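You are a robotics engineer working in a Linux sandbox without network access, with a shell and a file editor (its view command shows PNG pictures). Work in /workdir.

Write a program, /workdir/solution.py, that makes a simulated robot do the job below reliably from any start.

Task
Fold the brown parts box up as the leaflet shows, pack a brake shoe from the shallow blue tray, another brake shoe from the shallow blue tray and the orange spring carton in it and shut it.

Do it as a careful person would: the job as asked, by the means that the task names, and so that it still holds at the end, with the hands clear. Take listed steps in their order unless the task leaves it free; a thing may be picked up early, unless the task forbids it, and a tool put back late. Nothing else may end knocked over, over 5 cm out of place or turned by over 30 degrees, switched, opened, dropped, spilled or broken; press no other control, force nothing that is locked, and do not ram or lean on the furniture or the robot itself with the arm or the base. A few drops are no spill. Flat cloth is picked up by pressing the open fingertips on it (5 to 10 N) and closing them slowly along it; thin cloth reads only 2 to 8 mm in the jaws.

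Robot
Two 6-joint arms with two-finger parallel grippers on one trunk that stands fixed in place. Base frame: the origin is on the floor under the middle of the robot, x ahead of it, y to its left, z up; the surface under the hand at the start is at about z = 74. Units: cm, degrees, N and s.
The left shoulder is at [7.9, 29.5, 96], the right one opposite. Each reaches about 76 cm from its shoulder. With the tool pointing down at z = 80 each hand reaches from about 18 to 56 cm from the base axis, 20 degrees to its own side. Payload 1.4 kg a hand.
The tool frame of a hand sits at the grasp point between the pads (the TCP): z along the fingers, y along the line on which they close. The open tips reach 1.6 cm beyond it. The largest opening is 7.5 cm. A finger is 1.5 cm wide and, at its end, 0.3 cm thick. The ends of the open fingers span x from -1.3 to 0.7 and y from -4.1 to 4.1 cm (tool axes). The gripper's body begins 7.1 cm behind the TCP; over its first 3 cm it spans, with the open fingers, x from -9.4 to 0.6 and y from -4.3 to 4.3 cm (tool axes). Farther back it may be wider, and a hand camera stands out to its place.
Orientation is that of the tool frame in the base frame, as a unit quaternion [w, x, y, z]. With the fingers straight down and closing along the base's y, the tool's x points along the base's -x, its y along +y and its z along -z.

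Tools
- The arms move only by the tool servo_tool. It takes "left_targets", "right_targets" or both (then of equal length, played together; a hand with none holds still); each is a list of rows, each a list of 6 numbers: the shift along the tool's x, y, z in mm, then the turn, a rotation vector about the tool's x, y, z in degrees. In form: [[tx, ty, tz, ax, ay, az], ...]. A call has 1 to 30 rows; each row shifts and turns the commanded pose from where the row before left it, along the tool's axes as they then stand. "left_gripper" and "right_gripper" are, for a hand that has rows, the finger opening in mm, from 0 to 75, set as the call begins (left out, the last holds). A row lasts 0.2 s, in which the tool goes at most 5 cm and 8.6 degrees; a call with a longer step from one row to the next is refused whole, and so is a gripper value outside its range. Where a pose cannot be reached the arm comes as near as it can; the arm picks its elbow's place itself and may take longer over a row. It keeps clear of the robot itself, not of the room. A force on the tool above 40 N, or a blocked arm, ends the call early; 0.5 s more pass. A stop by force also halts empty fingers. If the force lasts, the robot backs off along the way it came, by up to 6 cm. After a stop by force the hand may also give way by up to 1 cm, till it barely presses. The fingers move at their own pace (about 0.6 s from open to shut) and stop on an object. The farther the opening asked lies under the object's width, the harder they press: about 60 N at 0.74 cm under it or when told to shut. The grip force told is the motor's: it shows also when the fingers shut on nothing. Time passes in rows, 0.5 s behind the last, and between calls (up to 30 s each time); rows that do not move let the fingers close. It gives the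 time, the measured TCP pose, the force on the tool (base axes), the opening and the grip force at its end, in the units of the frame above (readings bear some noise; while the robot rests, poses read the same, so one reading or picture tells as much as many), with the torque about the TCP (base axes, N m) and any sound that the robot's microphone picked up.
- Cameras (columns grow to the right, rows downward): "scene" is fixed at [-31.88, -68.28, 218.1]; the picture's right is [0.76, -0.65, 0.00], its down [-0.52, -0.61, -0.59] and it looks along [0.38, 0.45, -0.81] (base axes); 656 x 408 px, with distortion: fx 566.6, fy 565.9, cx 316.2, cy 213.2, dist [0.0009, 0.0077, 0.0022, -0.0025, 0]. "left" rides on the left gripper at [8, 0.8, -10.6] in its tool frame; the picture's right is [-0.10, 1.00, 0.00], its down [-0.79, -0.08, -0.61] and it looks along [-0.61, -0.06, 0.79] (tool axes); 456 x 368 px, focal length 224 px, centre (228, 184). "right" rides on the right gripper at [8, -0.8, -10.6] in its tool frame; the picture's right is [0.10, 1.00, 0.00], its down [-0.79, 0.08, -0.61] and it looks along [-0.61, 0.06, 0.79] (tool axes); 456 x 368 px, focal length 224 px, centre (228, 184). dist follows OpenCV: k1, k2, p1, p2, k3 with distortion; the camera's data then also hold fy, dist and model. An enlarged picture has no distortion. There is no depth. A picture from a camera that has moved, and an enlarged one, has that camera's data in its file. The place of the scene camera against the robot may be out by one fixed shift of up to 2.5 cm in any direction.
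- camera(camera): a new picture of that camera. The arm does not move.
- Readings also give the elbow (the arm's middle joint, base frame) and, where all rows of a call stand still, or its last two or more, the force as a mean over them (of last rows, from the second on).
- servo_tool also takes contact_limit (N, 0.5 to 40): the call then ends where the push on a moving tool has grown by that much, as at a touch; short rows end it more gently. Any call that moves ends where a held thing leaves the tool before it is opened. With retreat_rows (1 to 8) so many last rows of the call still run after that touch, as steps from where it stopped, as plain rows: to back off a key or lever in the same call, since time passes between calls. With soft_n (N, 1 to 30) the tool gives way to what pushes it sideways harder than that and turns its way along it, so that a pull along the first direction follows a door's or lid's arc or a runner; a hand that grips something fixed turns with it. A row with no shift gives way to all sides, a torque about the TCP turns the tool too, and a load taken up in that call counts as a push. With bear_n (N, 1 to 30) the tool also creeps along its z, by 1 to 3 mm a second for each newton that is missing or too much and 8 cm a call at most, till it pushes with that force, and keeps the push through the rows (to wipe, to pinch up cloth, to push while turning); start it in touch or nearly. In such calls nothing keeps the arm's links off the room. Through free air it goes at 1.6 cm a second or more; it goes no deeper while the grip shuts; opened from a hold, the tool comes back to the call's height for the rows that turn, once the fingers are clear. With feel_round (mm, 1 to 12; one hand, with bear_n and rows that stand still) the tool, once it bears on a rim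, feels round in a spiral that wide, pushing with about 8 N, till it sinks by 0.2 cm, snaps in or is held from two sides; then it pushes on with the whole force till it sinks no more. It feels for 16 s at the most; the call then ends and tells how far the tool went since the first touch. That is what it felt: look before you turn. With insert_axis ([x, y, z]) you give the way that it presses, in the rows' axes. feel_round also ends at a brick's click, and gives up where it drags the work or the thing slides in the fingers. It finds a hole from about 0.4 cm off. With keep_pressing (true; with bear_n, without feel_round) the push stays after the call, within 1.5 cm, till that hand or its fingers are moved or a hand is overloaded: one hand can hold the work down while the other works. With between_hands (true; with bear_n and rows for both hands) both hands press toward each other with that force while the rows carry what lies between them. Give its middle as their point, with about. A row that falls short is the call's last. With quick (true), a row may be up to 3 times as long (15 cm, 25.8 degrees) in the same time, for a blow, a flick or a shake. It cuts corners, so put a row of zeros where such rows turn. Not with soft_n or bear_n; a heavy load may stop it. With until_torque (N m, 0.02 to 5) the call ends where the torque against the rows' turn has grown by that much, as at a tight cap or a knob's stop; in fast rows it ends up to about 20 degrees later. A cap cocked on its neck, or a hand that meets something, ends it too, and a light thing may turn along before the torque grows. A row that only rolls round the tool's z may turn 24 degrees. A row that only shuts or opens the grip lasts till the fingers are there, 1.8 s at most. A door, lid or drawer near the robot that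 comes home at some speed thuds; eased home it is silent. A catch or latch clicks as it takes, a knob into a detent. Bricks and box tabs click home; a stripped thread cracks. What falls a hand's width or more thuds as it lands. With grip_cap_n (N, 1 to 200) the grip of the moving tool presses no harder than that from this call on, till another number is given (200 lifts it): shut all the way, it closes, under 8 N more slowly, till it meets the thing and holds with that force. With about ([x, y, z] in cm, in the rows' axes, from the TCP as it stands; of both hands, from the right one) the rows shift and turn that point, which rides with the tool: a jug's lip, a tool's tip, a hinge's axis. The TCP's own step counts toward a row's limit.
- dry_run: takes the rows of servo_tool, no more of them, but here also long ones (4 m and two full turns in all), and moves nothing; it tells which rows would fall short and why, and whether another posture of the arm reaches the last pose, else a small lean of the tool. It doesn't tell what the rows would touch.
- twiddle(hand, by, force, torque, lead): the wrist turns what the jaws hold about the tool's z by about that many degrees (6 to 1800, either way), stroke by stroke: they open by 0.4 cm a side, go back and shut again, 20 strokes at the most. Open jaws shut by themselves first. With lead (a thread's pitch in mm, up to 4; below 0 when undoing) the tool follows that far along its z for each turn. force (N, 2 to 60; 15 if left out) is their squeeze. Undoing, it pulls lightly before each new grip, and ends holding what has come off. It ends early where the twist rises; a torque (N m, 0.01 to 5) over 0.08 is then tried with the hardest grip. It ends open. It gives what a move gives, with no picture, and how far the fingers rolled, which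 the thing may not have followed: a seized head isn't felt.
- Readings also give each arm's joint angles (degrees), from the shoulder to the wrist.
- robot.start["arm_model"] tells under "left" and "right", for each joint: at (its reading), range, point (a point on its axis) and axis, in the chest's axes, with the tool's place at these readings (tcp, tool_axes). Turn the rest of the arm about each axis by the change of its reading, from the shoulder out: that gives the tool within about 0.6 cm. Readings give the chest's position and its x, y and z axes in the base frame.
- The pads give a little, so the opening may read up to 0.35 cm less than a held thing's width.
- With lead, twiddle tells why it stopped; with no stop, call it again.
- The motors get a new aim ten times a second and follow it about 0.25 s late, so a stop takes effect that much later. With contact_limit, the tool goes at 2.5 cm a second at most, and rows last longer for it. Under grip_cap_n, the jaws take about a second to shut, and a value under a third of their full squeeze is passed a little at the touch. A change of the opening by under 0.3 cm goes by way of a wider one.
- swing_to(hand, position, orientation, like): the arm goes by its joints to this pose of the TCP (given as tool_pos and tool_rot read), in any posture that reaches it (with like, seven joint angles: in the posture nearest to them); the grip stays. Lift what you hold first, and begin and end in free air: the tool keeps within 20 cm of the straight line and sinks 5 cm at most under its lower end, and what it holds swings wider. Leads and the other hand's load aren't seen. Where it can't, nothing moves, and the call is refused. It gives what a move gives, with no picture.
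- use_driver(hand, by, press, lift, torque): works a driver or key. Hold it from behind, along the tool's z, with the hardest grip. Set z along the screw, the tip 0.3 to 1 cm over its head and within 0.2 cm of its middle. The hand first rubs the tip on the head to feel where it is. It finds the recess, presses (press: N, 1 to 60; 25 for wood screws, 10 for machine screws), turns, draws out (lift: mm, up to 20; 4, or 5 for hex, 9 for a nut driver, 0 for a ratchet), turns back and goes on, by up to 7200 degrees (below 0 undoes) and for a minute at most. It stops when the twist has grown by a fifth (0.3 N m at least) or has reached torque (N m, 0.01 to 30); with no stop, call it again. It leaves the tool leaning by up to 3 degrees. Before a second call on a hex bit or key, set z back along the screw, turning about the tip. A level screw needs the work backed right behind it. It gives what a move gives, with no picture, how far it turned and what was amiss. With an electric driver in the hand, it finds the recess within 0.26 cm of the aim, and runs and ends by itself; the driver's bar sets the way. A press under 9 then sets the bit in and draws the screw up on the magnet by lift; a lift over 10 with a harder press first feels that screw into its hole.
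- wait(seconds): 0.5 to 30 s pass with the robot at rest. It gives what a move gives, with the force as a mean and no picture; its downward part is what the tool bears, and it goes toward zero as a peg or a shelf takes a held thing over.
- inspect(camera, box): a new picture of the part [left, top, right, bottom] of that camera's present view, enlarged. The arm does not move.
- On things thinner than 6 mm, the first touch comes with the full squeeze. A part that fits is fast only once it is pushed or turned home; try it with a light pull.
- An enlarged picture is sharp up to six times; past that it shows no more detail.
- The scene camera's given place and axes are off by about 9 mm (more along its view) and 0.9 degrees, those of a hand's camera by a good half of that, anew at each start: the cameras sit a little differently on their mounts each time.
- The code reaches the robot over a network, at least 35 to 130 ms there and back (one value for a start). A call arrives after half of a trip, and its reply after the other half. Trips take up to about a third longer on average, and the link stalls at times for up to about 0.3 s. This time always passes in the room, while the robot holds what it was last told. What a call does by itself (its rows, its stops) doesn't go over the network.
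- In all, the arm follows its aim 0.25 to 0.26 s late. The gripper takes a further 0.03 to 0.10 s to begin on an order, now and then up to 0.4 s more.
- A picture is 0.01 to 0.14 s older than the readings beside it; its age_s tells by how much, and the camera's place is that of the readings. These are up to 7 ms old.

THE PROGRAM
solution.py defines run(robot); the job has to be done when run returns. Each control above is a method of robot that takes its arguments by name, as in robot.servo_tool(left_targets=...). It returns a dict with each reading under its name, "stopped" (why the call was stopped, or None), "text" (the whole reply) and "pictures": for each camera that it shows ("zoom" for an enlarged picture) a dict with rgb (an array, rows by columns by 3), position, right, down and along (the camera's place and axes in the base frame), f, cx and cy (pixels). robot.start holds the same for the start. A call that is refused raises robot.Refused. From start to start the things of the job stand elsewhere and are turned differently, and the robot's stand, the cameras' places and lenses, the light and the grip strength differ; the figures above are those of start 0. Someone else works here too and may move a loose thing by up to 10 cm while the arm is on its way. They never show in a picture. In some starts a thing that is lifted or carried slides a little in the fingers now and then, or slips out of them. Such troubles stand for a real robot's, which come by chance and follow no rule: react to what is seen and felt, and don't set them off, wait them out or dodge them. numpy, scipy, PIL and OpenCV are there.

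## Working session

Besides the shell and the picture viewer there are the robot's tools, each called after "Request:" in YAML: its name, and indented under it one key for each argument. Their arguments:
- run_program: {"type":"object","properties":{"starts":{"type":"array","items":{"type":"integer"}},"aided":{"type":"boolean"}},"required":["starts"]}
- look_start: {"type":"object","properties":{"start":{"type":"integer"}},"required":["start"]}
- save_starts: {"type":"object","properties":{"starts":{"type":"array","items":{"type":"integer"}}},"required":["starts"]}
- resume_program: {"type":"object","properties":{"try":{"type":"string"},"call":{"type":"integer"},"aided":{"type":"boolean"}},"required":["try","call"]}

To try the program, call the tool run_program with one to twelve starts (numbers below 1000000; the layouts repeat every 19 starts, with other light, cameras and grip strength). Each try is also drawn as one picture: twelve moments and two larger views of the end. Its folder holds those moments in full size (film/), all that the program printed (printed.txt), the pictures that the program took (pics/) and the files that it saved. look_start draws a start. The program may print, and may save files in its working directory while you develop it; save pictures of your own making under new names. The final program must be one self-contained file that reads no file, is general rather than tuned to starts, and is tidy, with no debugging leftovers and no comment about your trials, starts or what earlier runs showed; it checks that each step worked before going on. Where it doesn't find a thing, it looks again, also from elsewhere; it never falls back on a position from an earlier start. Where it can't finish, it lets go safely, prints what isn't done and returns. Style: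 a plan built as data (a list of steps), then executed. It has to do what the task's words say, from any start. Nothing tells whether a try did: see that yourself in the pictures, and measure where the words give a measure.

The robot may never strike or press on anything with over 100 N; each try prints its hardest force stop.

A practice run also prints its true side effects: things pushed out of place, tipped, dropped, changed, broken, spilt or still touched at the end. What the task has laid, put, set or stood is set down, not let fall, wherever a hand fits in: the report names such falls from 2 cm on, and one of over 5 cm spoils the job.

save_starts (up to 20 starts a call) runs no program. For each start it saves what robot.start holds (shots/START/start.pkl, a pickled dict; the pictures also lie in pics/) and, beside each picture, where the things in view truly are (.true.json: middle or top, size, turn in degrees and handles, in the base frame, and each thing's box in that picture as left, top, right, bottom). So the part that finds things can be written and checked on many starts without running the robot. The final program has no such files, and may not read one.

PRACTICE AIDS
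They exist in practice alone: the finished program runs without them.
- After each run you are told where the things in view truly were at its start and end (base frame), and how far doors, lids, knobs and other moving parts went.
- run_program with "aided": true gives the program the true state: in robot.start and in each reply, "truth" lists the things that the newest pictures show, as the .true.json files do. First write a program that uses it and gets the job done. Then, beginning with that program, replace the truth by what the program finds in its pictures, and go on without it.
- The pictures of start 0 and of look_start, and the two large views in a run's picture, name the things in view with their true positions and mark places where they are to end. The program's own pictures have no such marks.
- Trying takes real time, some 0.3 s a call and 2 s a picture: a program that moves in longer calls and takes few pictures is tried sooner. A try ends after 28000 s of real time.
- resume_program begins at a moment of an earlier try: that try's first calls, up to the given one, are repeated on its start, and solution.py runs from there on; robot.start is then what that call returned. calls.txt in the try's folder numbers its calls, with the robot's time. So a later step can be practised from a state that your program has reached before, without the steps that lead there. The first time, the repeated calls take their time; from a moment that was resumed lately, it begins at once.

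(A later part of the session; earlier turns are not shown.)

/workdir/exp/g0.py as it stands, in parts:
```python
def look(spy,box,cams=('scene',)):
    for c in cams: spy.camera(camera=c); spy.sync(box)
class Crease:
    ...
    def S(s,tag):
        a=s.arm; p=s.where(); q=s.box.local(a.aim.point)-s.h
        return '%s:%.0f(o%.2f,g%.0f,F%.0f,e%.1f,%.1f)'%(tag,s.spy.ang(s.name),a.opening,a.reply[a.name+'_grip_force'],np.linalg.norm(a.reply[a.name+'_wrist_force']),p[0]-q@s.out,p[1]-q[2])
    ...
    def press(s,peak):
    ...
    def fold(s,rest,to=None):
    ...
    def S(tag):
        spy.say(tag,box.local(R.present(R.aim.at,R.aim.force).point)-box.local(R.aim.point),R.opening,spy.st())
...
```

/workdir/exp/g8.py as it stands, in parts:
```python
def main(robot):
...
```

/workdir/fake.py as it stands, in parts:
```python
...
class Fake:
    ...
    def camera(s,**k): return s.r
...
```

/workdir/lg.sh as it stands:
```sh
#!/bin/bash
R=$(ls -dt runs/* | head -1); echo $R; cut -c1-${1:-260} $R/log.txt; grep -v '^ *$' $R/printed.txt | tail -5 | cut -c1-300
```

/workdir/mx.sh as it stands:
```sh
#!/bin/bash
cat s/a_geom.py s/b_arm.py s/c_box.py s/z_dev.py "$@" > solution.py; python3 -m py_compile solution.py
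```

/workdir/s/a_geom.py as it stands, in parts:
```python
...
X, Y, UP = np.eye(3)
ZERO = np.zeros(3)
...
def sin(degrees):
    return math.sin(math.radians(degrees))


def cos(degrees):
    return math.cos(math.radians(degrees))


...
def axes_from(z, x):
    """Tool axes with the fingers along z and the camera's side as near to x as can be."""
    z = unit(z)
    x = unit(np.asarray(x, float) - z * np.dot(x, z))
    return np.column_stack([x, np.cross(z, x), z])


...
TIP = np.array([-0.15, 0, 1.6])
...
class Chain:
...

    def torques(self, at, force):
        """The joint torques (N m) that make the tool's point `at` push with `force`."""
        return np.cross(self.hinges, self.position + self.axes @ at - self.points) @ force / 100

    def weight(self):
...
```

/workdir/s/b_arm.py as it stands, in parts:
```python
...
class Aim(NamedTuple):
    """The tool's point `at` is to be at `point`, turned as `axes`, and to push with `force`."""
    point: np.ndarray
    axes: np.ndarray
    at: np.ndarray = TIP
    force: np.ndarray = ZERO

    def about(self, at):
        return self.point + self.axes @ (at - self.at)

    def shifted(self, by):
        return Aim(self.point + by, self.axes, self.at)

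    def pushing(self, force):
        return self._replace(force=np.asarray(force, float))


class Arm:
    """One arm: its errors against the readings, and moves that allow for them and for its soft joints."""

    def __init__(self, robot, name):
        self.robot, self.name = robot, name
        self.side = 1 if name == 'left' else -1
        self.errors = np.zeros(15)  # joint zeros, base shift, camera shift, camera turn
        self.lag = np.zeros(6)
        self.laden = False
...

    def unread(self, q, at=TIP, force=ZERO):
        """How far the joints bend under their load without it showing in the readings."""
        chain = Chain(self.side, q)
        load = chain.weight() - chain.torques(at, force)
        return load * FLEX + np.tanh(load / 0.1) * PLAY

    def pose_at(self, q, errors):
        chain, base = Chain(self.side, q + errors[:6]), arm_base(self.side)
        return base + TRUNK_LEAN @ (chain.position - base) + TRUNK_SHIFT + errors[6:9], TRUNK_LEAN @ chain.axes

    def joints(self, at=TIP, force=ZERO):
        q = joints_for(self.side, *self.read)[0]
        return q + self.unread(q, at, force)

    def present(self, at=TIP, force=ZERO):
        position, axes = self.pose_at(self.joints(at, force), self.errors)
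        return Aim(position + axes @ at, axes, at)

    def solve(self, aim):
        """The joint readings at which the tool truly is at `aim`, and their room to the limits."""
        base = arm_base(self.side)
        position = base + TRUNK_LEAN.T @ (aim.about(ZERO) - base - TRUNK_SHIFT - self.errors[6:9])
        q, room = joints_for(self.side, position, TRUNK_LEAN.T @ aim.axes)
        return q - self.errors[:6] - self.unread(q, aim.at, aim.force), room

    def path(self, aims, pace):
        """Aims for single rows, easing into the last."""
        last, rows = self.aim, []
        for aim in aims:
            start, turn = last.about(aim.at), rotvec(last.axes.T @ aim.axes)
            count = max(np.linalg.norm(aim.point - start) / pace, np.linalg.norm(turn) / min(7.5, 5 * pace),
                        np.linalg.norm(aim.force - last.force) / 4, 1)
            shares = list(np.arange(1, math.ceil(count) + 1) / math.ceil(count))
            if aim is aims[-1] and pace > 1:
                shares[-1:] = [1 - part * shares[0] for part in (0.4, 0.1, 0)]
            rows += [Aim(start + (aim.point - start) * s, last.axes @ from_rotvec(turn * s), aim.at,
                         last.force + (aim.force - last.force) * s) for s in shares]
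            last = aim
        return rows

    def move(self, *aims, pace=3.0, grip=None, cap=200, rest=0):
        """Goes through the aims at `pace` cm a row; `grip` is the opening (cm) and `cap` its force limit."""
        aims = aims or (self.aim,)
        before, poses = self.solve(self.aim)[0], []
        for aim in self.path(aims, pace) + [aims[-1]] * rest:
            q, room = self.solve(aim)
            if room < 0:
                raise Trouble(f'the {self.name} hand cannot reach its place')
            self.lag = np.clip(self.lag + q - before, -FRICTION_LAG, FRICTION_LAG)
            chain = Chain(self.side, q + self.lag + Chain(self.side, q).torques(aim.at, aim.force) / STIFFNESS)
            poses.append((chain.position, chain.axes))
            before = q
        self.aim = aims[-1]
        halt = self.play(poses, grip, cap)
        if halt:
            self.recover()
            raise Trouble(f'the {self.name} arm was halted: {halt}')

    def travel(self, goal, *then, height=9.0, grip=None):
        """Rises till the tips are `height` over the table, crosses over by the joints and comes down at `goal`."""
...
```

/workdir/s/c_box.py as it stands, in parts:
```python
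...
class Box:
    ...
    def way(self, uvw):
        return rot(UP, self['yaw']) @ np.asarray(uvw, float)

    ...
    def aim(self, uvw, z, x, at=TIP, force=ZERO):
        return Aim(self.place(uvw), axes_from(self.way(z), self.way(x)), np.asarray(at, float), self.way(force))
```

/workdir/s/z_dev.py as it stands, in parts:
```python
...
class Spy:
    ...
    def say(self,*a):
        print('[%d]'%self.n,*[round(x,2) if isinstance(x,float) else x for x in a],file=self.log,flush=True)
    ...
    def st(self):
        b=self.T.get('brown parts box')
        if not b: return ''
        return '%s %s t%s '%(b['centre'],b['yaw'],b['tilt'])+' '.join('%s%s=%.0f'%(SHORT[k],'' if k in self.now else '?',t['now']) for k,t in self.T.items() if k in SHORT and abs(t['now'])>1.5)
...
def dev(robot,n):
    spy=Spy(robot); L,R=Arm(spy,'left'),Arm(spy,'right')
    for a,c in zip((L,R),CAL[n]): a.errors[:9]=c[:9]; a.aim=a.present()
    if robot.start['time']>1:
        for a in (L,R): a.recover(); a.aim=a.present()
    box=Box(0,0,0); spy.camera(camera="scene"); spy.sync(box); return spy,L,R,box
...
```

```bash
cd /workdir && cat s/c_box.py s/z_dev.py exp/g0.py exp/g7.py
```

```text
# ---------------------------------------------------------------- the box

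def mirrored(points):
    return [(-u, v) for u, v in points[::-1]]


def symmetric(points):
    return points + mirrored(points)


# The blank's frame: u toward the right side, v toward the lid, w up from the table.
CARD = 0.3
SIDE = [(9.65, -8.83), (14.75, -8.83), (14.75, 8.83), (9.65, 8.83)]
FRONT_EAR = [(9.97, -8.83), (9.97, -14.74), (13.55, -14.74), (14.55, -12.78), (14.55, -8.83)]
BACK_EAR = [(14.55, 8.83), (14.55, 12.63), (13.55, 14.6), (9.97, 14.6), (9.97, 8.83)]
WING = [(9.25, 14.88), (10.08, 15.05), (10.93, 15.63), (11.78, 16.56), (12.63, 17.88),
        (13.48, 19.58), (13.48, 29.2), (9.25, 30.85)]
SLOT = [(3.48, -8.72), (7.13, -8.72), (7.13, -8.25), (3.48, -8.25)]


class Panel(NamedTuple):
    parent: str
    crease: tuple  # the middle of its crease
    out: tuple     # the way from the crease to its free edge
    outline: list


PANELS = {
    'base': Panel('', (0, 0), (0, 0), symmetric([(9.65, -9.15), (9.65, 9.15)])),
    'right side': Panel('base', (9.65, 0), (1, 0), SIDE),
    'left side': Panel('base', (-9.65, 0), (-1, 0), mirrored(SIDE)),
    'right front ear': Panel('right side', (12.26, -8.83), (0, -1), FRONT_EAR),
    'left front ear': Panel('left side', (-12.26, -8.83), (0, -1), mirrored(FRONT_EAR)),
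    'right back ear': Panel('right side', (12.26, 8.83), (0, 1), BACK_EAR),
    'left back ear': Panel('left side', (-12.26, 8.83), (0, 1), mirrored(BACK_EAR)),
    'front wall': Panel('base', (0, -9.15), (0, -1), symmetric([(9.8, -14.26), (9.8, -9.65), (9.65, -9.15)])),
    'wall top': Panel('front wall', (0, -14.26), (0, -1), symmetric([(9.35, -14.93), (9.35, -14.26)])),
    'inner wall': Panel('wall top', (0, -14.93), (0, -1), symmetric(
        [(3.55, -19.77), (3.75, -20.07), (6.85, -20.07), (7.05, -19.77), (9.05, -19.77), (9.35, -14.93)])),
    'back wall': Panel('base', (0, 9.15), (0, 1), symmetric([(9.65, 9.15), (9.65, 14.26)])),
    'lid': Panel('back wall', (0, 14.26), (0, 1), symmetric([(9.25, 14.26), (9.25, 31.58)])),
    'right lid wing': Panel('lid', (9.25, 22.9), (1, 0), WING),
    'left lid wing': Panel('lid', (-9.25, 22.9), (-1, 0), mirrored(WING)),
    'lid flap': Panel('lid', (0, 31.58), (0, 1), symmetric([(8.7, 31.58), (7.55, 35.8)])),
}


def depth_of(name):
    panel = PANELS[name]
    return float(np.max((np.array(panel.outline) - panel.crease) @ panel.out))


def rest_after(peak):
    """The angle that a crease springs back to."""
    return max(0.0, 0.65 * (peak - 15.5))


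def peak_for(rest):
    return rest / 0.65 + 15.5


class Box:
    """Where the box is believed to lie and how far each crease is folded."""

    def __init__(self, x, y, yaw):
        self.state = dict.fromkeys(list(PANELS)[1:], 0.0)
        self.state.update(x=x, y=y, yaw=yaw)

    def __getitem__(self, key):
        return self.state[key]

    def __setitem__(self, key, value):
        self.state[key] = value

    def way(self, uvw):
        return rot(UP, self['yaw']) @ np.asarray(uvw, float)

    def place(self, uvw):
        return np.array([self['x'], self['y'], TABLE]) + self.way(uvw)

    def local(self, point):
        return rot(UP, -self['yaw']) @ (point - self.place(ZERO))

    def aim(self, uvw, z, x, at=TIP, force=ZERO):
        return Aim(self.place(uvw), axes_from(self.way(z), self.way(x)), np.asarray(at, float), self.way(force))


import pickle
np.set_printoptions(suppress=True,precision=2,linewidth=200)
CAL={7:[[-0.06,0.39,-0.3,-1.37,0.91,0.25,-0.39,-0.21,0.15,-0.03,0.1],[0.61,-0.12,-0.07,0.44,1.94,-1.21,0.26,0.48,-0.28,-0.03,-0.1]],
8:[[0.5,0.08,0.15,-0.27,2.23,0.83,0.29,-0.19,0.02,0,0],[-0.86,0.11,-0.03,2.62,-2.36,-0.44,0.96,0.02,-0.26,-0.04,0.06]],
12:[[-0.5,-0.13,0.65,-2.25,-1.17,1.52,-0.43,0.32,0.22,0,-0.16],[0.19,0.09,-0.21,0,-0.19,0.19,0.07,-0.05,0.1,0.1,0.03]],
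1:[[0.23,-0.32,0.44,-2.53,2.14,1.33,-0.64,-0.2,0.08,0,-0.05],[0.02,-0.06,-0.36,-0.47,-0.49,1.23,-0.2,-0.18,-0.2,0,0.14]]}
SHORT={'right side':'RS','left side':'LS','right front ear':'rfe','left front ear':'lfe','right back ear':'rbe','left back ear':'lbe','front wall':'FW','wall top':'WT','inner wall':'IW','back wall':'BW','lid':'LID','right lid wing':'rw','left lid wing':'lw','lid flap':'flap'}
class Spy:
    """wraps the robot: keeps the newest truth, counts calls"""
    def __init__(self,robot):
        self.r=robot; self.start=robot.start; self.Refused=robot.Refused; self.T={}; self.n=0; self.loud=False; self.log=open('log.txt','w'); self.note(robot.start)
    def note(self,r):
        self.now={t['name'].replace('brown parts box ',''):t for t in r.get('truth') or []}; self.T.update(self.now); self.all=r.get('truth')
        for k,v in r.items():
            if 'sound' in k or 'hear' in k: self.say('   SOUND',k,v)
    def say(self,*a):
        print('[%d]'%self.n,*[round(x,2) if isinstance(x,float) else x for x in a],file=self.log,flush=True)
    def __getattr__(self,k):
        f=getattr(self.r,k)
        def g(**kw):
            r=f(**kw); self.n+=k!='dry_run'; self.note(r)
            if r.get('stopped') or (self.loud and k=='servo_tool'): self.say('   call',k,(r.get('stopped') or '')[:70],*[r[h+'_'+q] for h in ('left','right') if h+'_targets' in kw for q in ('tool_pos','wrist_force','opening')],self.st())
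            return r
        return g
    def ang(self,n): return self.T.get(n,{}).get('now',0.0)
    def st(self):
        b=self.T.get('brown parts box')
        if not b: return ''
        return '%s %s t%s '%(b['centre'],b['yaw'],b['tilt'])+' '.join('%s%s=%.0f'%(SHORT[k],'' if k in self.now else '?',t['now']) for k,t in self.T.items() if k in SHORT and abs(t['now'])>1.5)
    def sync(self,box):
        T=self.now; b=T['brown parts box']; box['x'],box['y']=b['centre'][:2]; box['yaw']=b['yaw']
        piv={'back wall':(0,9.15),'front wall':(0,-9.15),'left side':(-9.65,0),'right side':(9.65,0)}
        r=sum((complex(*T[k]['pivot'][:2])-complex(*b['centre'][:2]))*complex(*piv[k]).conjugate() for k in piv if k in T)
        if r: box['yaw']=float(np.clip(np.degrees(np.angle(r)),b['yaw']-.5,b['yaw']+.5))
        for k in SHORT:
            if k in T: box[k]=T[k]['now']
def dev(robot,n):
    spy=Spy(robot); L,R=Arm(spy,'left'),Arm(spy,'right')
    for a,c in zip((L,R),CAL[n]): a.errors[:9]=c[:9]; a.aim=a.present()
    if robot.start['time']>1:
        for a in (L,R): a.recover(); a.aim=a.present()
    box=Box(0,0,0); spy.camera(camera="scene"); spy.sync(box); return spy,L,R,box
def run(robot):
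    try: main(robot)
    except Trouble as e:
        import traceback; open('log.txt','a').write('TROUBLE %s %s\n'%(e,[(f.name,f.lineno) for f in traceback.extract_tb(e.__traceback__)])); robot.camera(camera='scene')
    print(' '*3000)
def look(spy,box,cams=('scene',)):
    for c in cams: spy.camera(camera=c); spy.sync(box)
class Crease:
    def __init__(s,spy,arm,box,name,along,x,xe,tilt):
        s.spy,s.arm,s.box,s.name,s.x,s.xe,s.tilt=spy,arm,box,name,x,xe,tilt
        p=PANELS[name]; s.out=np.array([*p.out,0.]); s.L=depth_of(name); s.h=np.array([*p.crease,0.])+along
        s.sy=np.sign(axes_from(-UP,x)[:,1]@s.out)
    def A(s,r,w,t,y,down=0,inward=0,x=None,box=None):
        return (box or s.box).aim(s.h+s.out*r+UP*w,s.out*sin(t)-UP*cos(t),s.x if x is None else x,(-0.15,s.sy*y,1.6),-down*UP-inward*s.out)
    def where(s):
        a=s.arm; p=s.box.local(a.present(a.aim.at,a.aim.force).point)-s.h; return p@s.out,p[2]
    def S(s,tag):
        a=s.arm; p=s.where(); q=s.box.local(a.aim.point)-s.h
        return '%s:%.0f(o%.2f,g%.0f,F%.0f,e%.1f,%.1f)'%(tag,s.spy.ang(s.name),a.opening,a.reply[a.name+'_grip_force'],np.linalg.norm(a.reply[a.name+'_wrist_force']),p[0]-q@s.out,p[1]-q[2])
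    def stroke(s,tmax=50,cap=11):
        arm,A,L=s.arm,s.A,s.L; a0=s.box[s.name]; e=L*cos(a0); t0=-3; up=1.2+L*sin(a0)
        while arm.solve(A(.1,.25,tmax,-e/2,10))[1]<1.5: tmax-=1
        arm.move(A(e/2,up,t0,0),grip=e+1.6)
        arm.move(A(e/2,.12,t0,0,3),pace=1,rest=1)
        arm.move(grip=e-.1); y=-arm.opening/2; log=[s.S('touch')]
        arm.move(A(.1,.25,t0,y,13),pace=1)
        arm.move(grip=e-2,cap=cap,rest=1); y=-arm.opening/2; log.append(s.S('sq'))
        arm.move(*[A(.1,.25,t,y,min(15,7.5/sin(t))) for t in np.linspace(2,tmax,5)],pace=0.9); log.append(s.S(tmax))
        tb=tmax-24
        arm.move(A(.1,.25,tb,y,13),pace=1.4)
        arm.move(A(.1,.25,tb,y,2),A(e/2-1.5,L+1,tb-10,0),grip=e+1)
        look(s.spy,s.box); s.spy.say(s.name,*log,s.spy.st())
    def gather(s,D=4):
        arm,A,L=s.arm,s.A,s.L; a0=s.box[s.name]; e=L*cos(a0)
        arm.move(A(e/2,L*sin(a0)+1.2,-2,0),grip=e+1.4)
        arm.move(A(e/2,.2,-2,0,2),pace=1.2); log=[]
        arm.move(grip=0,cap=30,rest=1); log.append(s.S('shut'))
        for k in range(5):
            if arm.opening<0.6: break
            r,w=s.where(); arm.move(A(r/2,w+.5,0,0,D),pace=1); log.append(s.S(k))
        arm.move(grip=0)
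        r,w=s.where(); arm.move(A(0,w-.3,0,0,D),pace=1); log.append(s.S('seat')); s.r=s.where()[1]-.15
        s.spy.say('gather',s.r,*log,s.spy.st())
    def carry(s,x,y,yaw):
        s.box.state.update(x=x,y=y,yaw=yaw); s.arm.move(s.A(0,s.r+.25,0,0),pace=1.5); s.spy.say('carry',s.spy.st())
    def roll(s,peak):
        arm,A,r=s.arm,s.A,s.r; top=min(peak-87,s.tilt)
        P=lambda t,D: A(-r*sin(t),.15+r*cos(t),t,0,D)
        while arm.solve(P(top,5))[1]<1: top-=1
        arm.move(*[P(t,5) for t in np.linspace(0,top,10)[1:]],pace=1.4,rest=2); s.spy.say('roll',s.S(top),s.spy.st())
        arm.move(*[P(t,3) for t in np.linspace(top,0,9)[1:]],pace=1.5)
        arm.move(A(0,r+.5,0,0),A(0,8,0,0),grip=3,pace=1.5)
        look(s.spy,s.box); s.spy.say('  ->',s.spy.st())
    def press(s,peak):
        arm,L=s.arm,s.L-.35; a0=s.box[s.name]; log=[]; xe=rot(UP,30*np.sign(s.x[1]))@-X*1 if 0 else -X*cos(30)+s.x*sin(30)
        E=lambda a,P=0,H=0,up=0: s.A(L*cos(a),.15+L*sin(a)+.15*abs(cos(a))+up,0,0,P,H,xe)
        B=lambda: s.spy.T['brown parts box']['centre'][0]; c=cos(a0)
        arm.travel(E(a0,up=1.8),grip=3.8); arm.move(E(a0,3,3*c),E(a0,9,9*c+.5),pace=.7); log+=[s.S('on'),B()]
        arm.move(E(95,10,3),pace=.7); log+=[s.S('up'),B()]
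        arm.move(E(115,13,1.5),E(135,14,.5),E(peak-6,14),pace=.7); log+=[s.S('over'),B()]; P=14
        for k in range(4):
            a=180-math.degrees(math.asin(min(1,(s.where()[1]-.29)/L)))
            if a>peak-1.5: log.append('est%.0f'%a); break
            P=min(28,P+(peak-a)*.5); arm.move(E(peak,P),pace=.7); log.append(s.S('est%.0f P%.0f'%(a,P)))
        arm.move(E(130,5),E(105,1),pace=1)
        arm.move(E(90,up=3),pace=1)
        look(s.spy,s.box,('scene','left')); s.spy.say('press',*log,'->',s.spy.st())
    def fold(s,rest,to=None):
        s.arm.travel(s.A(1,9,0,0)); look(s.spy,s.box)
        for k in range(8):
            a=s.box[s.name]
            if a<28: s.stroke()
            elif a<65:
                s.gather()
                if to: s.carry(*to); to=None
                s.roll(rest+64)
            elif a<rest-3: s.press(rest+64)
            else: break

def hold(arm,box,uv,z,P,x=None,o=7.5):
    A=lambda up,P=0: box.aim((*uv,.3+up),z,-UP+0*X if x is None else x,TIP,-P*UP)
    arm.travel(A(1),grip=o); arm.move(A(0,P),pace=1)
def unhold(arm,up=9):
    arm.move(arm.aim.pushing(ZERO),arm.aim.shifted(UP*up))
def ear(spy,arm,box,name,peak):
    p=PANELS[name]; su,sv=np.sign(p.crease); back=su>0; rho=4.6 if back else 3.2 if arm.side>0 else 3.5; tl=0 if arm.side>0 else 15
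    def A(a,w):
        d=np.array([-su*sin(a),sv*cos(a),0]); return box.aim(np.array([su*9.65,sv*8.83,w])+d*rho,d*sin(tl)-UP*cos(tl),d if back else -d)
    a0=box[name]; lean=box.way(X*su*4*cos(box[p.parent]))
    o=3.5
    if arm.side<0:
        a1=a0
        while arm.solve(A(a0,2.6))[1]<9: a0+=2
        lean=lean+A(a1,0).point-A(a0,0).point; o=6
    arm.travel(A(a0,2.6).shifted(lean),grip=o,height=7.5); arm.move(grip=0,rest=1); spy.say(name,'grip',arm.opening,spy.st())
    arm.move(*[A(a,2.7) for a in np.linspace(a0,peak,12)],rest=1); spy.say('  peak',arm.opening,spy.st())
    end=peak-62
    arm.move(*[A(a,2.7) for a in np.linspace(peak,end,6)[1:]]); arm.move(A(end,3),A(end,7.5),grip=2,pace=1.5)
    look(spy,box); spy.say('  ->',spy.st())

def on_wall(f,b,s):
    d=lambda a: np.array([0,-cos(a),sin(a)])
    n=np.array([0,sin(f+b),cos(f+b)])
    return np.array([0,-9.15,.15])+5.11*d(f)+.67*d(f+b/2)+s*d(f+b)-.15*n, n
def front(spy,L,R,box):
    def W(f,b,s,t,N,y=0,down=0):
        p,n=on_wall(f,b,s); return box.aim(p,(.42*(y>0),sin(t),-cos(t)),-X,(.4 if y else -.15,y,1.6),n*N-UP*down)
    def S(tag):
        spy.say(tag,box.local(R.present(R.aim.at,R.aim.force).point)-box.local(R.aim.point),R.opening,spy.st())
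    T=lambda v,w,P=0: box.aim((0,v,w),(0,sin(48),-cos(48)),-X,TIP,-P*UP)
    R.travel(T(-22,1.5),grip=0); R.move(T(-21,.55),pace=.8); S('low'); R.move(T(-18.5,.55),pace=.8); S('under'); spy.camera(camera='scene')
    b0=box['inner wall']+box['wall top']
    R.move(*[W(f,b0+5+f/5,3.6,50,3) for f in (5,15,30)],pace=1); S(30)
    R.move(*[W(f,b0+5+f/5,3.6,50,4) for f in (45,60,75,90)],pace=1.2); S(90)
    R.move(W(92,60,3.6,45,7),W(92,80,3.6,40,8),W(92,100,3.6,35,8),pace=1); S('over')
    R.move(W(90,75,3.6,40,4),W(70,60,3.6,40,2),W(45,45,3.6,35,0),W(25,30,3.6,25,0),pace=1.5); look(spy,box); S('free')
    f0=box['front wall']; b0=box['inner wall']+box['wall top']; y=2.85
    R.move(W(f0-12,b0-10,3.3,25,0,y)); R.move(grip=5.5)
    R.move(W(f0,b0,3.3,25,0,y),W((f0+92)/2,b0+10,3.3,25,2.5,y),W(92,b0+20,3.3,25,5,y),pace=1); S('up')
    R.move(W(92,90,3.3,15,10,y),pace=1); S(90)
    R.move(W(92,120,3.3,5,3,y,11),pace=1); S(120)
    spy.camera(camera='left')
    if spy.ang('inner wall')+spy.ang('wall top')<100: raise Trouble('not over')
    R.move(grip=0,rest=2); S('pinch')
    p=R.present(); R.move(p,pace=1); R.move(p,p.shifted(UP*6),grip=4,pace=1); look(spy,box); S('end')
def main(robot):
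    spy,L,R,box=dev(robot,12)
    R.travel(Aim(np.array([25.,-35,92]),axes_from(-UP,-X))); look(spy,box)
    Crease(spy,L,box,'right side',0*Y,-Y,-X,54).press(153)
    Crease(spy,L,box,'right lid wing',1.5*Y,-Y,-X,58).fold(91)
    Crease(spy,L,box,'left lid wing',1.5*Y,-Y,-X,54).fold(91)
    L.travel(box.aim((0,5,12),-UP,-X)); look(spy,box,('scene','left')); spy.say('CHECKPOINT')
    hold(R,box,(-7.3,-14.7),(0.3,.78,-1),7,o=0)
    for n in ('right back ear','left back ear','right front ear'): ear(spy,L,box,n,146)
    unhold(R,4); R.travel(Aim(np.array([33.,-6,86]),axes_from(-UP,-X))); look(spy,box,('scene','right'))
    hold(L,box,(0,3.5),(0,-sin(35),-cos(35)),12)
    ear(spy,R,box,'left front ear',146)
    unhold(L,2); look(spy,box); spy.say('CHECKPOINT')
    hold(L,box,(0,3.5),(0,-sin(30),-cos(30)),16)
    front(spy,L,R,box); unhold(L); look(spy,box,('scene','right','left'))
```

```bash
cd /workdir; ls start0/pics runs | head -90
```

```text
runs:
002_start10
003_start7
004_start7
005_start1
005_start12
005_start7
005_start8
006_start7
007_start7
008_start7
009_start7
010_start7
011_start12
012_start12
013_start12
014_start12
015_start12
016_start12
017_start12
018_start12
019_start12
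020_start12
021_start12
022_start12
023_start12
024_start12
025_start12
026_start12
027_start12
028_start12
029_start12
030_start12
031_start12
032_start12
033_start12
034_start12
035_start12
036_start12
037_start12
038_start12
039_start12
040_start12
041_start12
042_start12
043_start12
044_start12
045_start12
046_start12
047_start12
048_start12

start0/pics:
000_left.json
000_left.png
000_right.json
000_right.png
000_scene.json
000_scene.png
```

View /workdir/start0/pics/000_scene.png

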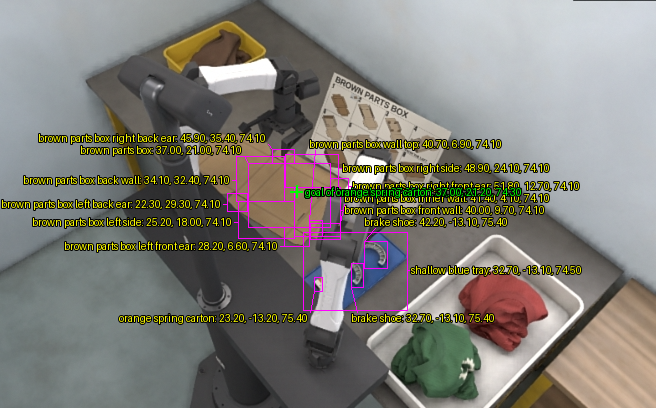

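```bash
cd /workdir && ls v runs/043_start12 runs/043_start12/film runs/044_start12 | head -150; cat runs/044_start12/log.txt | cut -c1-250; cat runs/045_start12/log.txt | cut -c1-250
```

```text
runs/043_start12:
calls.txt
film
film.png
log.txt
pics
printed.txt
solution.py

runs/043_start12/film:
00_165s.png
01_172s.png
02_175s.png
03_197s.png
04_199s.png
05_217s.png
06_229s.png
07_240s.png
08_258s.png
09_265s.png
10_279s.png
11_280s.png

runs/044_start12:
calls.txt
film
film.png
log.txt
pics
printed.txt
solution.py

v:
a.png
b.png
[9] held [-4.8, 1.9, 21.6] [40.7, 21.8, 74.1] 3.0 t0 lfe=72 rbe=74 lbe=72 RS=74 LS=72 IW=15 rfe=72
[11] low [ 0.11 -0.06  0.09] 0.01 [40.7, 21.8, 74.1] 3.0 t0 lfe=72 rbe=74 lbe=72 RS=74 LS=72 IW=15 rfe=72
[13] under [ 0.07 -0.34 -0.15] 0.01 [40.7, 21.8, 74.1] 3.0 t0 lfe=72 rbe=74 lbe=72 RS=74 LS=72 IW=17 rfe=72
[16] 30 [0.03 0.28 0.04] 0.01 [40.7, 21.8, 74.1] 3.0 t0 lfe=72 rbe=74 lbe=72 FW=27 RS=74 LS=72 WT=7 IW=30 rfe=72
[17] 90 [0.01 0.35 0.11] 0.01 [40.7, 21.8, 74.1] 3.0 t0 lfe=97 rbe=74 lbe=72 FW=92 RS=70 LS=68 WT=7 IW=32 rfe=96
[18] over [0.05 0.14 2.06] 0.01 [40.7, 21.8, 74.1] 3.0 t0 lfe=112 rbe=74 lbe=72 FW=96 RS=72 LS=72 WT=14 IW=53 rfe=112
[20] free [0.1  0.02 0.09] 0.01 [40.7, 21.8, 74.1] 3.0 t0 lfe=73 rbe=74 lbe=72 FW=50 RS=72 LS=72 IW=25 rfe=73
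[23] up [-0.25  0.07 -0.42] 5.54 [40.8, 21.8, 74.1] 3.0 t0 lfe=106 rbe=74 lbe=72 FW=96 RS=69 LS=69 WT=8 IW=40 rfe=106
[24] 90 [-0.15 -0.33  1.24] 5.54 [40.8, 21.8, 74.1] 3.0 t0 lfe=114 rbe=74 lbe=72 FW=97 RS=71 LS=71 WT=13 IW=52 rfe=113
[25] 120 [ 0.   -0.16  2.82] 5.54 [40.8, 21.8, 74.1] 3.0 t0 lfe=115 rbe=74 lbe=72 FW=98 RS=72 LS=72 WT=14 IW=54 rfe=115
[26]    call servo_tool stopped in row 5 (right hand): the arm was blocked (hand on something  [41.12, 16.37, 82.91] [-0.7, -0.6, 2.8] 0.0 [41.0, 22.5, 74.1] 3.0 t0 lfe=109 rbe=74 lbe=72 FW=95 RS=73 LS=73 WT=11 IW=58 rfe=108
TROUBLE the right arm was halted: stopped in row 5 (right hand): the arm was blocked (hand on something outside); the commanded pose is now the measured one [('run', 410), ('main', 534), ('front', 529), ('move', 224)]
[12] 90 [-0.1  -5.97  9.06] [-2.9, -4.0, 1.5] [40.7, 21.8, 74.1] 3.0 t0 lfe=100 rbe=74 lbe=72 FW=93 RS=70 LS=68 WT=7 IW=33 rfe=99
[14] 9 [-0.14 -4.33  7.28] [-4.4, -6.3, 11.6] [40.7, 21.8, 74.1] 3.0 t0 lfe=113 rbe=74 lbe=72 FW=97 RS=72 LS=72 WT=14 IW=53 rfe=113
[16] 13 [-0.07 -4.21  7.13] [1.0, -1.4, 15.5] [40.7, 21.8, 74.1] 3.0 t0 lfe=114 rbe=74 lbe=72 FW=97 RS=73 LS=73 WT=14 IW=57 rfe=114
[18] 17 [-0.13 -4.17  6.87] [-0.7, -3.3, 19.5] [40.7, 21.8, 74.1] 3.0 t0 lfe=115 rbe=74 lbe=72 FW=97 RS=74 LS=74 WT=14 IW=60 rfe=115
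TROUBLE the right hand cannot reach its place [('run', 410), ('main', 543), ('move', 215)]
```

```bash
cd /workdir && python3 - <<'E'
import re
a=open('s/a_geom.py').read()
a=a.replace('''    def torques(self, at, force):
        """The joint torques (N m) that make the tool's point `at` push with `force`."""
        return np.cross(self.hinges, self.position + self.axes @ at - self.points) @ force / 100
''','''    def torques(self, aim):
        """The joint torques (N m) that make the tool push and twist as `aim` asks."""
        levers = self.position + self.axes @ aim.at - self.points
        return np.cross(self.hinges, levers) @ aim.force / 100 + self.hinges @ aim.twist
''')
open('s/a_geom.py','w').write(a)
b=open('s/b_arm.py').read()
b=b.replace('''and to push with `force`."""''','''and to bear on the work with `force` and `twist`."""''')
b=b.replace('''    force: np.ndarray = ZERO

''','''    force: np.ndarray = ZERO
    twist: np.ndarray = ZERO

''')
b=b.replace('''class Arm:''','''FREE = Aim(ZERO, np.eye(3))


class Arm:''')
b=b.replace("def unread(self, q, at=TIP, force=ZERO):","def unread(self, q, aim=FREE):").replace("chain.torques(at, force)","chain.torques(aim)")
b=b.replace("def joints(self, at=TIP, force=ZERO):","def joints(self, aim=FREE):").replace("self.unread(q, at, force)","self.unread(q, aim)")
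b=b.replace('''    def present(self, at=TIP, force=ZERO):
        position, axes = self.pose_at(self.joints(at, force), self.errors)
        return Aim(position + axes @ at, axes, at)''','''    def present(self, aim=FREE):
        """Where the point of `aim` truly is, under its load."""
        position, axes = self.pose_at(self.joints(aim), self.errors)
        return Aim(position + axes @ aim.at, axes, aim.at)''')
b=b.replace("self.unread(q, aim.at, aim.force)","self.unread(q, aim)").replace(".torques(aim.at, aim.force)",".torques(aim)")
b=b.replace('''                         last.force + (aim.force - last.force) * s) for s in shares]''','''                         last.force + (aim.force - last.force) * s, last.twist + (aim.twist - last.twist) * s)
                     for s in shares]''')
open('s/b_arm.py','w').write(b)
g=open('exp/g0.py').read()
g=g.replace("a.present(a.aim.at,a.aim.force)","a.present(a.aim)").replace("R.present(R.aim.at,R.aim.force)","R.present(R.aim)")
i=g.index("    def roll(s,peak):"); j=g.index("    def fold(s")
g=g[:i]+'''    def tiltnow(s):
        z=s.arm.present(s.arm.aim).axes[:,2]; return math.degrees(math.atan2(z@s.box.way(s.out),-z[2]))
    def roll(s,peak,M=.55):
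        arm,A,r=s.arm,s.A,s.r; top=peak-90; ax=s.box.way(np.cross(s.out,UP))
        P=lambda t,D,M,d: A(d-r*sin(t),.15+r*cos(t),t,0,D)._replace(twist=ax*M)
        d=0
        while arm.solve(P(top+4,5,M,d))[1]<4 and d<14: d+=.5
        log=['slide',d]
        arm.move(*[P(top*f,3+3*f,M*(.5+.5*f),d*min(1,f*1.2)) for f in np.linspace(0,1,10)[1:]],pace=1.4,rest=1); log+=[s.S('t%.1f'%s.tiltnow())]
        t=top
        for k in range(2):
            short=top-s.tiltnow()
            if short<1: break
            M+=min(.25,short*.12); arm.move(P(t,M*10,M,d),rest=1); log+=[s.S('M%.2f t%.1f'%(M,s.tiltnow()))]
        s.spy.camera(camera='scene');s.spy.camera(camera='right'); s.spy.say('roll',*log,s.spy.st())
        arm.move(*[P(top*f,2+2*f,.4*f,d*min(1,f*1.2)) for f in np.linspace(1,0,9)[1:]],pace=1.5)
        arm.move(A(0,r+.5,0,0),A(0,8,0,0),grip=3,pace=1.5)
        look(s.spy,s.box); s.spy.say('  ->',s.spy.st())
'''+g[j:]
g=g.replace("elif a<65:","elif a<rest-3 and not done:").replace("s.roll(rest+64)","s.roll(rest+64); done=1").replace("            elif a<rest-3: s.press(rest+64)\n","").replace("look(s.spy,s.box)\n        for k in range(8):","look(s.spy,s.box); done=0\n        for k in range(8):")
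open('exp/g0.py','w').write(g)
open('exp/h1.py','w').write('''def main(robot):
    spy,L,R,box=dev(robot,12)
    R.travel(Aim(np.array([36.,-8,82]),axes_from([0,1,-.5],UP))); look(spy,box)
    Crease(spy,L,box,'left side',0*Y,-Y,-X,54).fold(89)
    Crease(spy,L,box,'right side',0*Y,-Y,-X,54).fold(89)
''')
E
./mx.sh exp/g0.py exp/h1.py; cat fake.py | head -40; python3 fake.py "(40,21.8,3)" "{'left side':73,'right side':74}"
```

```text
"""offline check of reach: a robot that follows every command"""
import sys,pickle,json,numpy as np
from scipy.spatial.transform import Rotation as Ro
class Refused(Exception): pass
class Fake:
    Refused=Refused
    def __init__(s,n,box,ang):
        s.start=pickle.load(open(f'shots/{n}/start.pkl','rb')); s.r=dict(s.start)
        s.r['truth']=s.start['truth']=[dict(name='brown parts box',centre=[*box[:2],74.1],yaw=box[2],tilt=0)]+[dict(name=k,now=v,pivot=[*box[:2],0]) for k,v in ang.items()]
        s.r['stopped']=None
    def camera(s,**k): return s.r
    swing_to=wait=camera
    def servo_tool(s,**k):
        for h in ('left','right'):
            w,x,y,z=s.r[h+'_tool_rot']; R=Ro.from_quat([x,y,z,w]); p=np.array(s.r[h+'_tool_pos'],float)
            for row in k.get(h+'_targets',[]): p=p+R.apply(row[:3])/10; R=R*Ro.from_rotvec(row[3:],degrees=True)
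            x,y,z,w=R.as_quat(); s.r[h+'_tool_rot']=[w,x,y,z]; s.r[h+'_tool_pos']=p
            if h+'_gripper' in k: s.r[h+'_opening']=max(.2,k[h+'_gripper']/10)
        return s.r
if __name__=='__main__':
    import solution
    solution.main(Fake(12,eval(sys.argv[1]),eval(sys.argv[2]))); print('ok')
ok
```

Request:
resume_program:
  try: "036_start12"
  call: 85
  aided: true

```text
start 12: the program ran to its end; ended at 223 s after 37 calls; force stops 1, the hardest at 40 N; side effects: none; picture: runs/049_start12/film.png
truly, at the start (base frame, cm): brown parts box middle [33.1, 17.9, 74.1], turned -4.0 degrees; brake shoe middle [37.2, -21.4, 75.4], turned 109.0 degrees; brown parts box inside top [33.1, 18.1, 74.3], turned -4.0 degrees; brake shoe middle [46.3, -18.7, 75.4], turned 102.0 degrees; orange spring carton middle [55.4, -16.1, 75.4], turned 102.0 degrees; green t-shirt middle [35.5, -53.3, 79.3], its own corners (two of the hem, then the upper outer ends) [[42.1, -52.4, 74.6], [40.9, -49.8, 74.5], [44.2, -53.5, 74.5], [37.7, -42.7, 79.8]], the middle of its top edge [32.3, -49.6, 84.7], 11% lying open; brown parts box front wall middle [32.4, 6.2, 74.1], turned to -0.0 degrees (shut 90.0, open 0.0); large white tub middle [48.5, -54.0, 78.2], turned -90.0 degrees; brown parts box wall top middle [32.2, 3.3, 74.1], turned to -0.0 degrees (shut 90.0, open 0.0); brown parts box inner wall middle [32.0, 0.5, 74.1], turned to -0.0 degrees (shut 90.0, open 0.0); brown parts box left side middle [20.9, 18.7, 74.1], turned to 0.0 degrees (shut 90.0, open 0.0); brown parts box right front ear middle [44.5, 5.4, 74.1], turned to -0.0 degrees (shut 90.0, open 0.0); brown parts box right side middle [45.3, 17.1, 74.1], turned to 0.0 degrees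 (shut 90.0, open 0.0); brown parts box back wall middle [33.9, 29.6, 74.1], turned to -0.0 degrees (shut 90.0, open 0.0); red t-shirt middle [59.3, -53.4, 79.3], its own corners (two of the hem, then the upper outer ends) [[58.4, -46.9, 74.6], [55.8, -48.1, 74.5], [59.5, -44.8, 74.5], [48.7, -51.3, 79.8]], the middle of its top edge [55.6, -56.7, 84.7], 11% lying open; brown parts box left back ear middle [21.7, 30.4, 74.1], turned to 0.0 degrees (shut 90.0, open 0.0)
truly, at the end (base frame, cm): brown parts box middle [39.7, 21.4, 74.1], turned 5.0 degrees; brake shoe middle [37.2, -21.4, 75.4], turned 109.0 degrees; brown parts box inside top [39.7, 21.6, 74.3], turned 5.0 degrees; brake shoe middle [46.3, -18.7, 75.4], turned 102.0 degrees; orange spring carton middle [55.4, -16.1, 75.4], turned 102.0 degrees; brown parts box right side middle [50.0, 22.3, 76.6], turned to 74.7 degrees (shut 90.0, open 0.0); brown parts box right back ear middle [49.1, 33.9, 76.6], turned to -0.7 degrees (shut 90.0, open 0.0); brown parts box right front ear middle [51.0, 10.5, 76.6], turned to -0.5 degrees (shut 90.0, open 0.0); shallow blue tray middle [46.3, -18.7, 74.5], turned 106.0 degrees; brown parts box inner wall middle [41.1, 4.2, 75.0], turned to 19.2 degrees (shut 90.0, open 0.0); brown parts box back wall middle [38.8, 33.1, 74.1], turned to -0.0 degrees (shut 90.0, open 0.0); brown parts box front wall middle [40.6, 9.7, 74.2], turned to 0.6 degrees (shut 90.0, open 0.0); box leaflet middle [68.2, 20.9, 87.3], turned -79.0 degrees; brown parts box wall top middle [40.9, 6.9, 74.2], turned to -0.6 degrees (shut 90.0, open 0.0); brown parts box left front ear middle [30.2, 8.9, 76.6], turned to -1.2 degrees (shut 90.0, open 0.0); brown parts box left side middle [29.3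, 20.6, 76.6], turned to 72.4 degrees (shut 90.0, open 0.0)
truly, parts that move: brown parts box front wall turns from 90 (shut) to 0 (open) degrees: -0 at the start, -0.2 to 0.7 on the way, 0.6 at the end; brown parts box wall top turns from 90 (shut) to 0 (open) degrees: -0 at the start, -0.8 to -0 on the way, -0.6 at the end; brown parts box inner wall turns from 90 (shut) to 0 (open) degrees: -0 at the start, -0 to 20 on the way, 19.2 at the end; brown parts box left side turns from 90 (shut) to 0 (open) degrees: 0 at the start, 0 to 127.8 on the way, 72.4 at the end; brown parts box right front ear turns from 90 (shut) to 0 (open) degrees: -0 at the start, -0.7 to -0 on the way, -0.5 at the end; brown parts box right side turns from 90 (shut) to 0 (open) degrees: 0 at the start, 0 to 123.7 on the way, 74.7 at the end; brown parts box back wall turns from 90 (shut) to 0 (open) degrees: -0 at the start, -0 to 0.8 on the way, -0 at the end; brown parts box left back ear turns from 90 (shut) to 0 (open) degrees: 0 at the start, -1 to 0 on the way, -1 at the end
```

```bash
cd /workdir && ./lg.sh 330
```

```text
runs/049_start12
[16] gather 0.14 shut:86(o0.21,g30,F5,e-0.6,0.1) seat:90(o0.19,g58,F12,e0.1,0.3) [40.2, 21.9, 74.1] 4.0 t0 IW=20 RS=74 LS=90
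[21] roll slide 9.5 t43.6:127(o0.31,g58,F32,e-8.2,0.1) M0.80 t44.2:127(o0.32,g58,F33,e-8.2,0.1) M1.05 t44.5:128(o0.34,g58,F35,e-8.2,0.1) [39.8, 21.6, 74.1] 5.0 t0 IW=20 RS=74 LS=128
[24]   -> [40.2, 21.6, 74.2] 4.0 t0 IW=19 RS=73 LS=73
[31] gather 0.18 shut:87(o0.25,g30,F4,e-0.6,0.1) seat:90(o0.23,g58,F7,e0.1,0.4) [40.4, 21.5, 74.1] 5.0 t0 IW=19 RS=90 LS=73
[32]    call servo_tool stopped in row 14 (left hand): the force on the tool passed its limit  [49.56, 21.96, 75.62] [0.8, 1.0, 9.9] 0.33 [40.9, 21.5, 74.5] 5.0 t2 IW=19 RS=124 LS=73
TROUBLE the left arm was halted: stopped in row 14 (left hand): the force on the tool passed its limit at 40 N (the readings are from after the stop); the commanded pose is now the measured one [('run', 417), ('main', 540), ('fold', 487), ('roll', 469), ('move', 231)]
```

```bash
cd /workdir && grep -h -E "roll|gather" runs/03[1-6]_start12/log.txt runs/047_start12/log.txt | cut -c1-200; tail -8 runs/049_start12/calls.txt | cut -c1-250; ls runs/049_start12/pics
```

```text
[28] gather 1.27 shut:60(o1.80,g8,F9,e-0.7,1.0) 0:88(o0.23,g30,F5,e-0.3,-0.3) seat:90(o0.20,g58,F6,e0.4,0.3) [33.8, 17.6, 74.1] -2.0 t0 RS=90
[30] roll 55:143(o0.25,g58,F9,e-0.2,0.1) [40.0, 21.7, 74.1] 1.0 t0 rfe=-11 RS=143 rbe=-12
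[31] gather 0.38 shut:84(o0.23,g30,F7,e-1.2,0.3) seat:90(o0.22,g58,F9,e0.6,0.3) [39.3, 21.6, 74.1] 3.0 t0 RS=74 LS=90
[12] gather 0.53 shut:84(o0.22,g30,F6,e-1.4,0.5) seat:90(o0.21,g58,F7,e0.4,0.3) [39.5, 21.5, 74.1] 3.0 t0 LS=90 RS=74
[13] roll 48:137(o0.21,g58,F7,e-0.1,-0.0) [40.1, 21.4, 74.1] 2.0 t0 LS=137 lbe=-4 RS=74
[59] gather 0.52 shut:85(o0.24,g30,F5,e-0.8,0.4) seat:91(o0.19,g58,F6,e0.6,0.4) [41.3, 21.5, 74.2] 5.0 t0 IW?=20 RS=74 LS=86 rw=91 lbe=-15 lfe?=-15
[60] roll 58:144(o0.26,g58,F11,e0.2,0.1) [40.8, 21.6, 74.2] 5.0 t0 IW?=20 RS=74 LS=86 rw=144 lbe=-15 lfe?=-15
115 213.5 s servo_tool
116 214.3 s servo_tool
117 217.9 s servo_tool
118 219.1 s servo_tool
119 220.3 s servo_tool
120 221.5 s servo_tool
121 222.4 s swing_to
122 222.5 s camera
113_scene.json
113_scene.png
120_scene.json
120_scene.png
122_scene.json
122_scene.png
124_scene.json
124_scene.png
134_scene.json
134_scene.png
135_right.json
135_right.png
138_scene.json
138_scene.png
140_scene.json
140_scene.png
152_scene.json
152_scene.png
```

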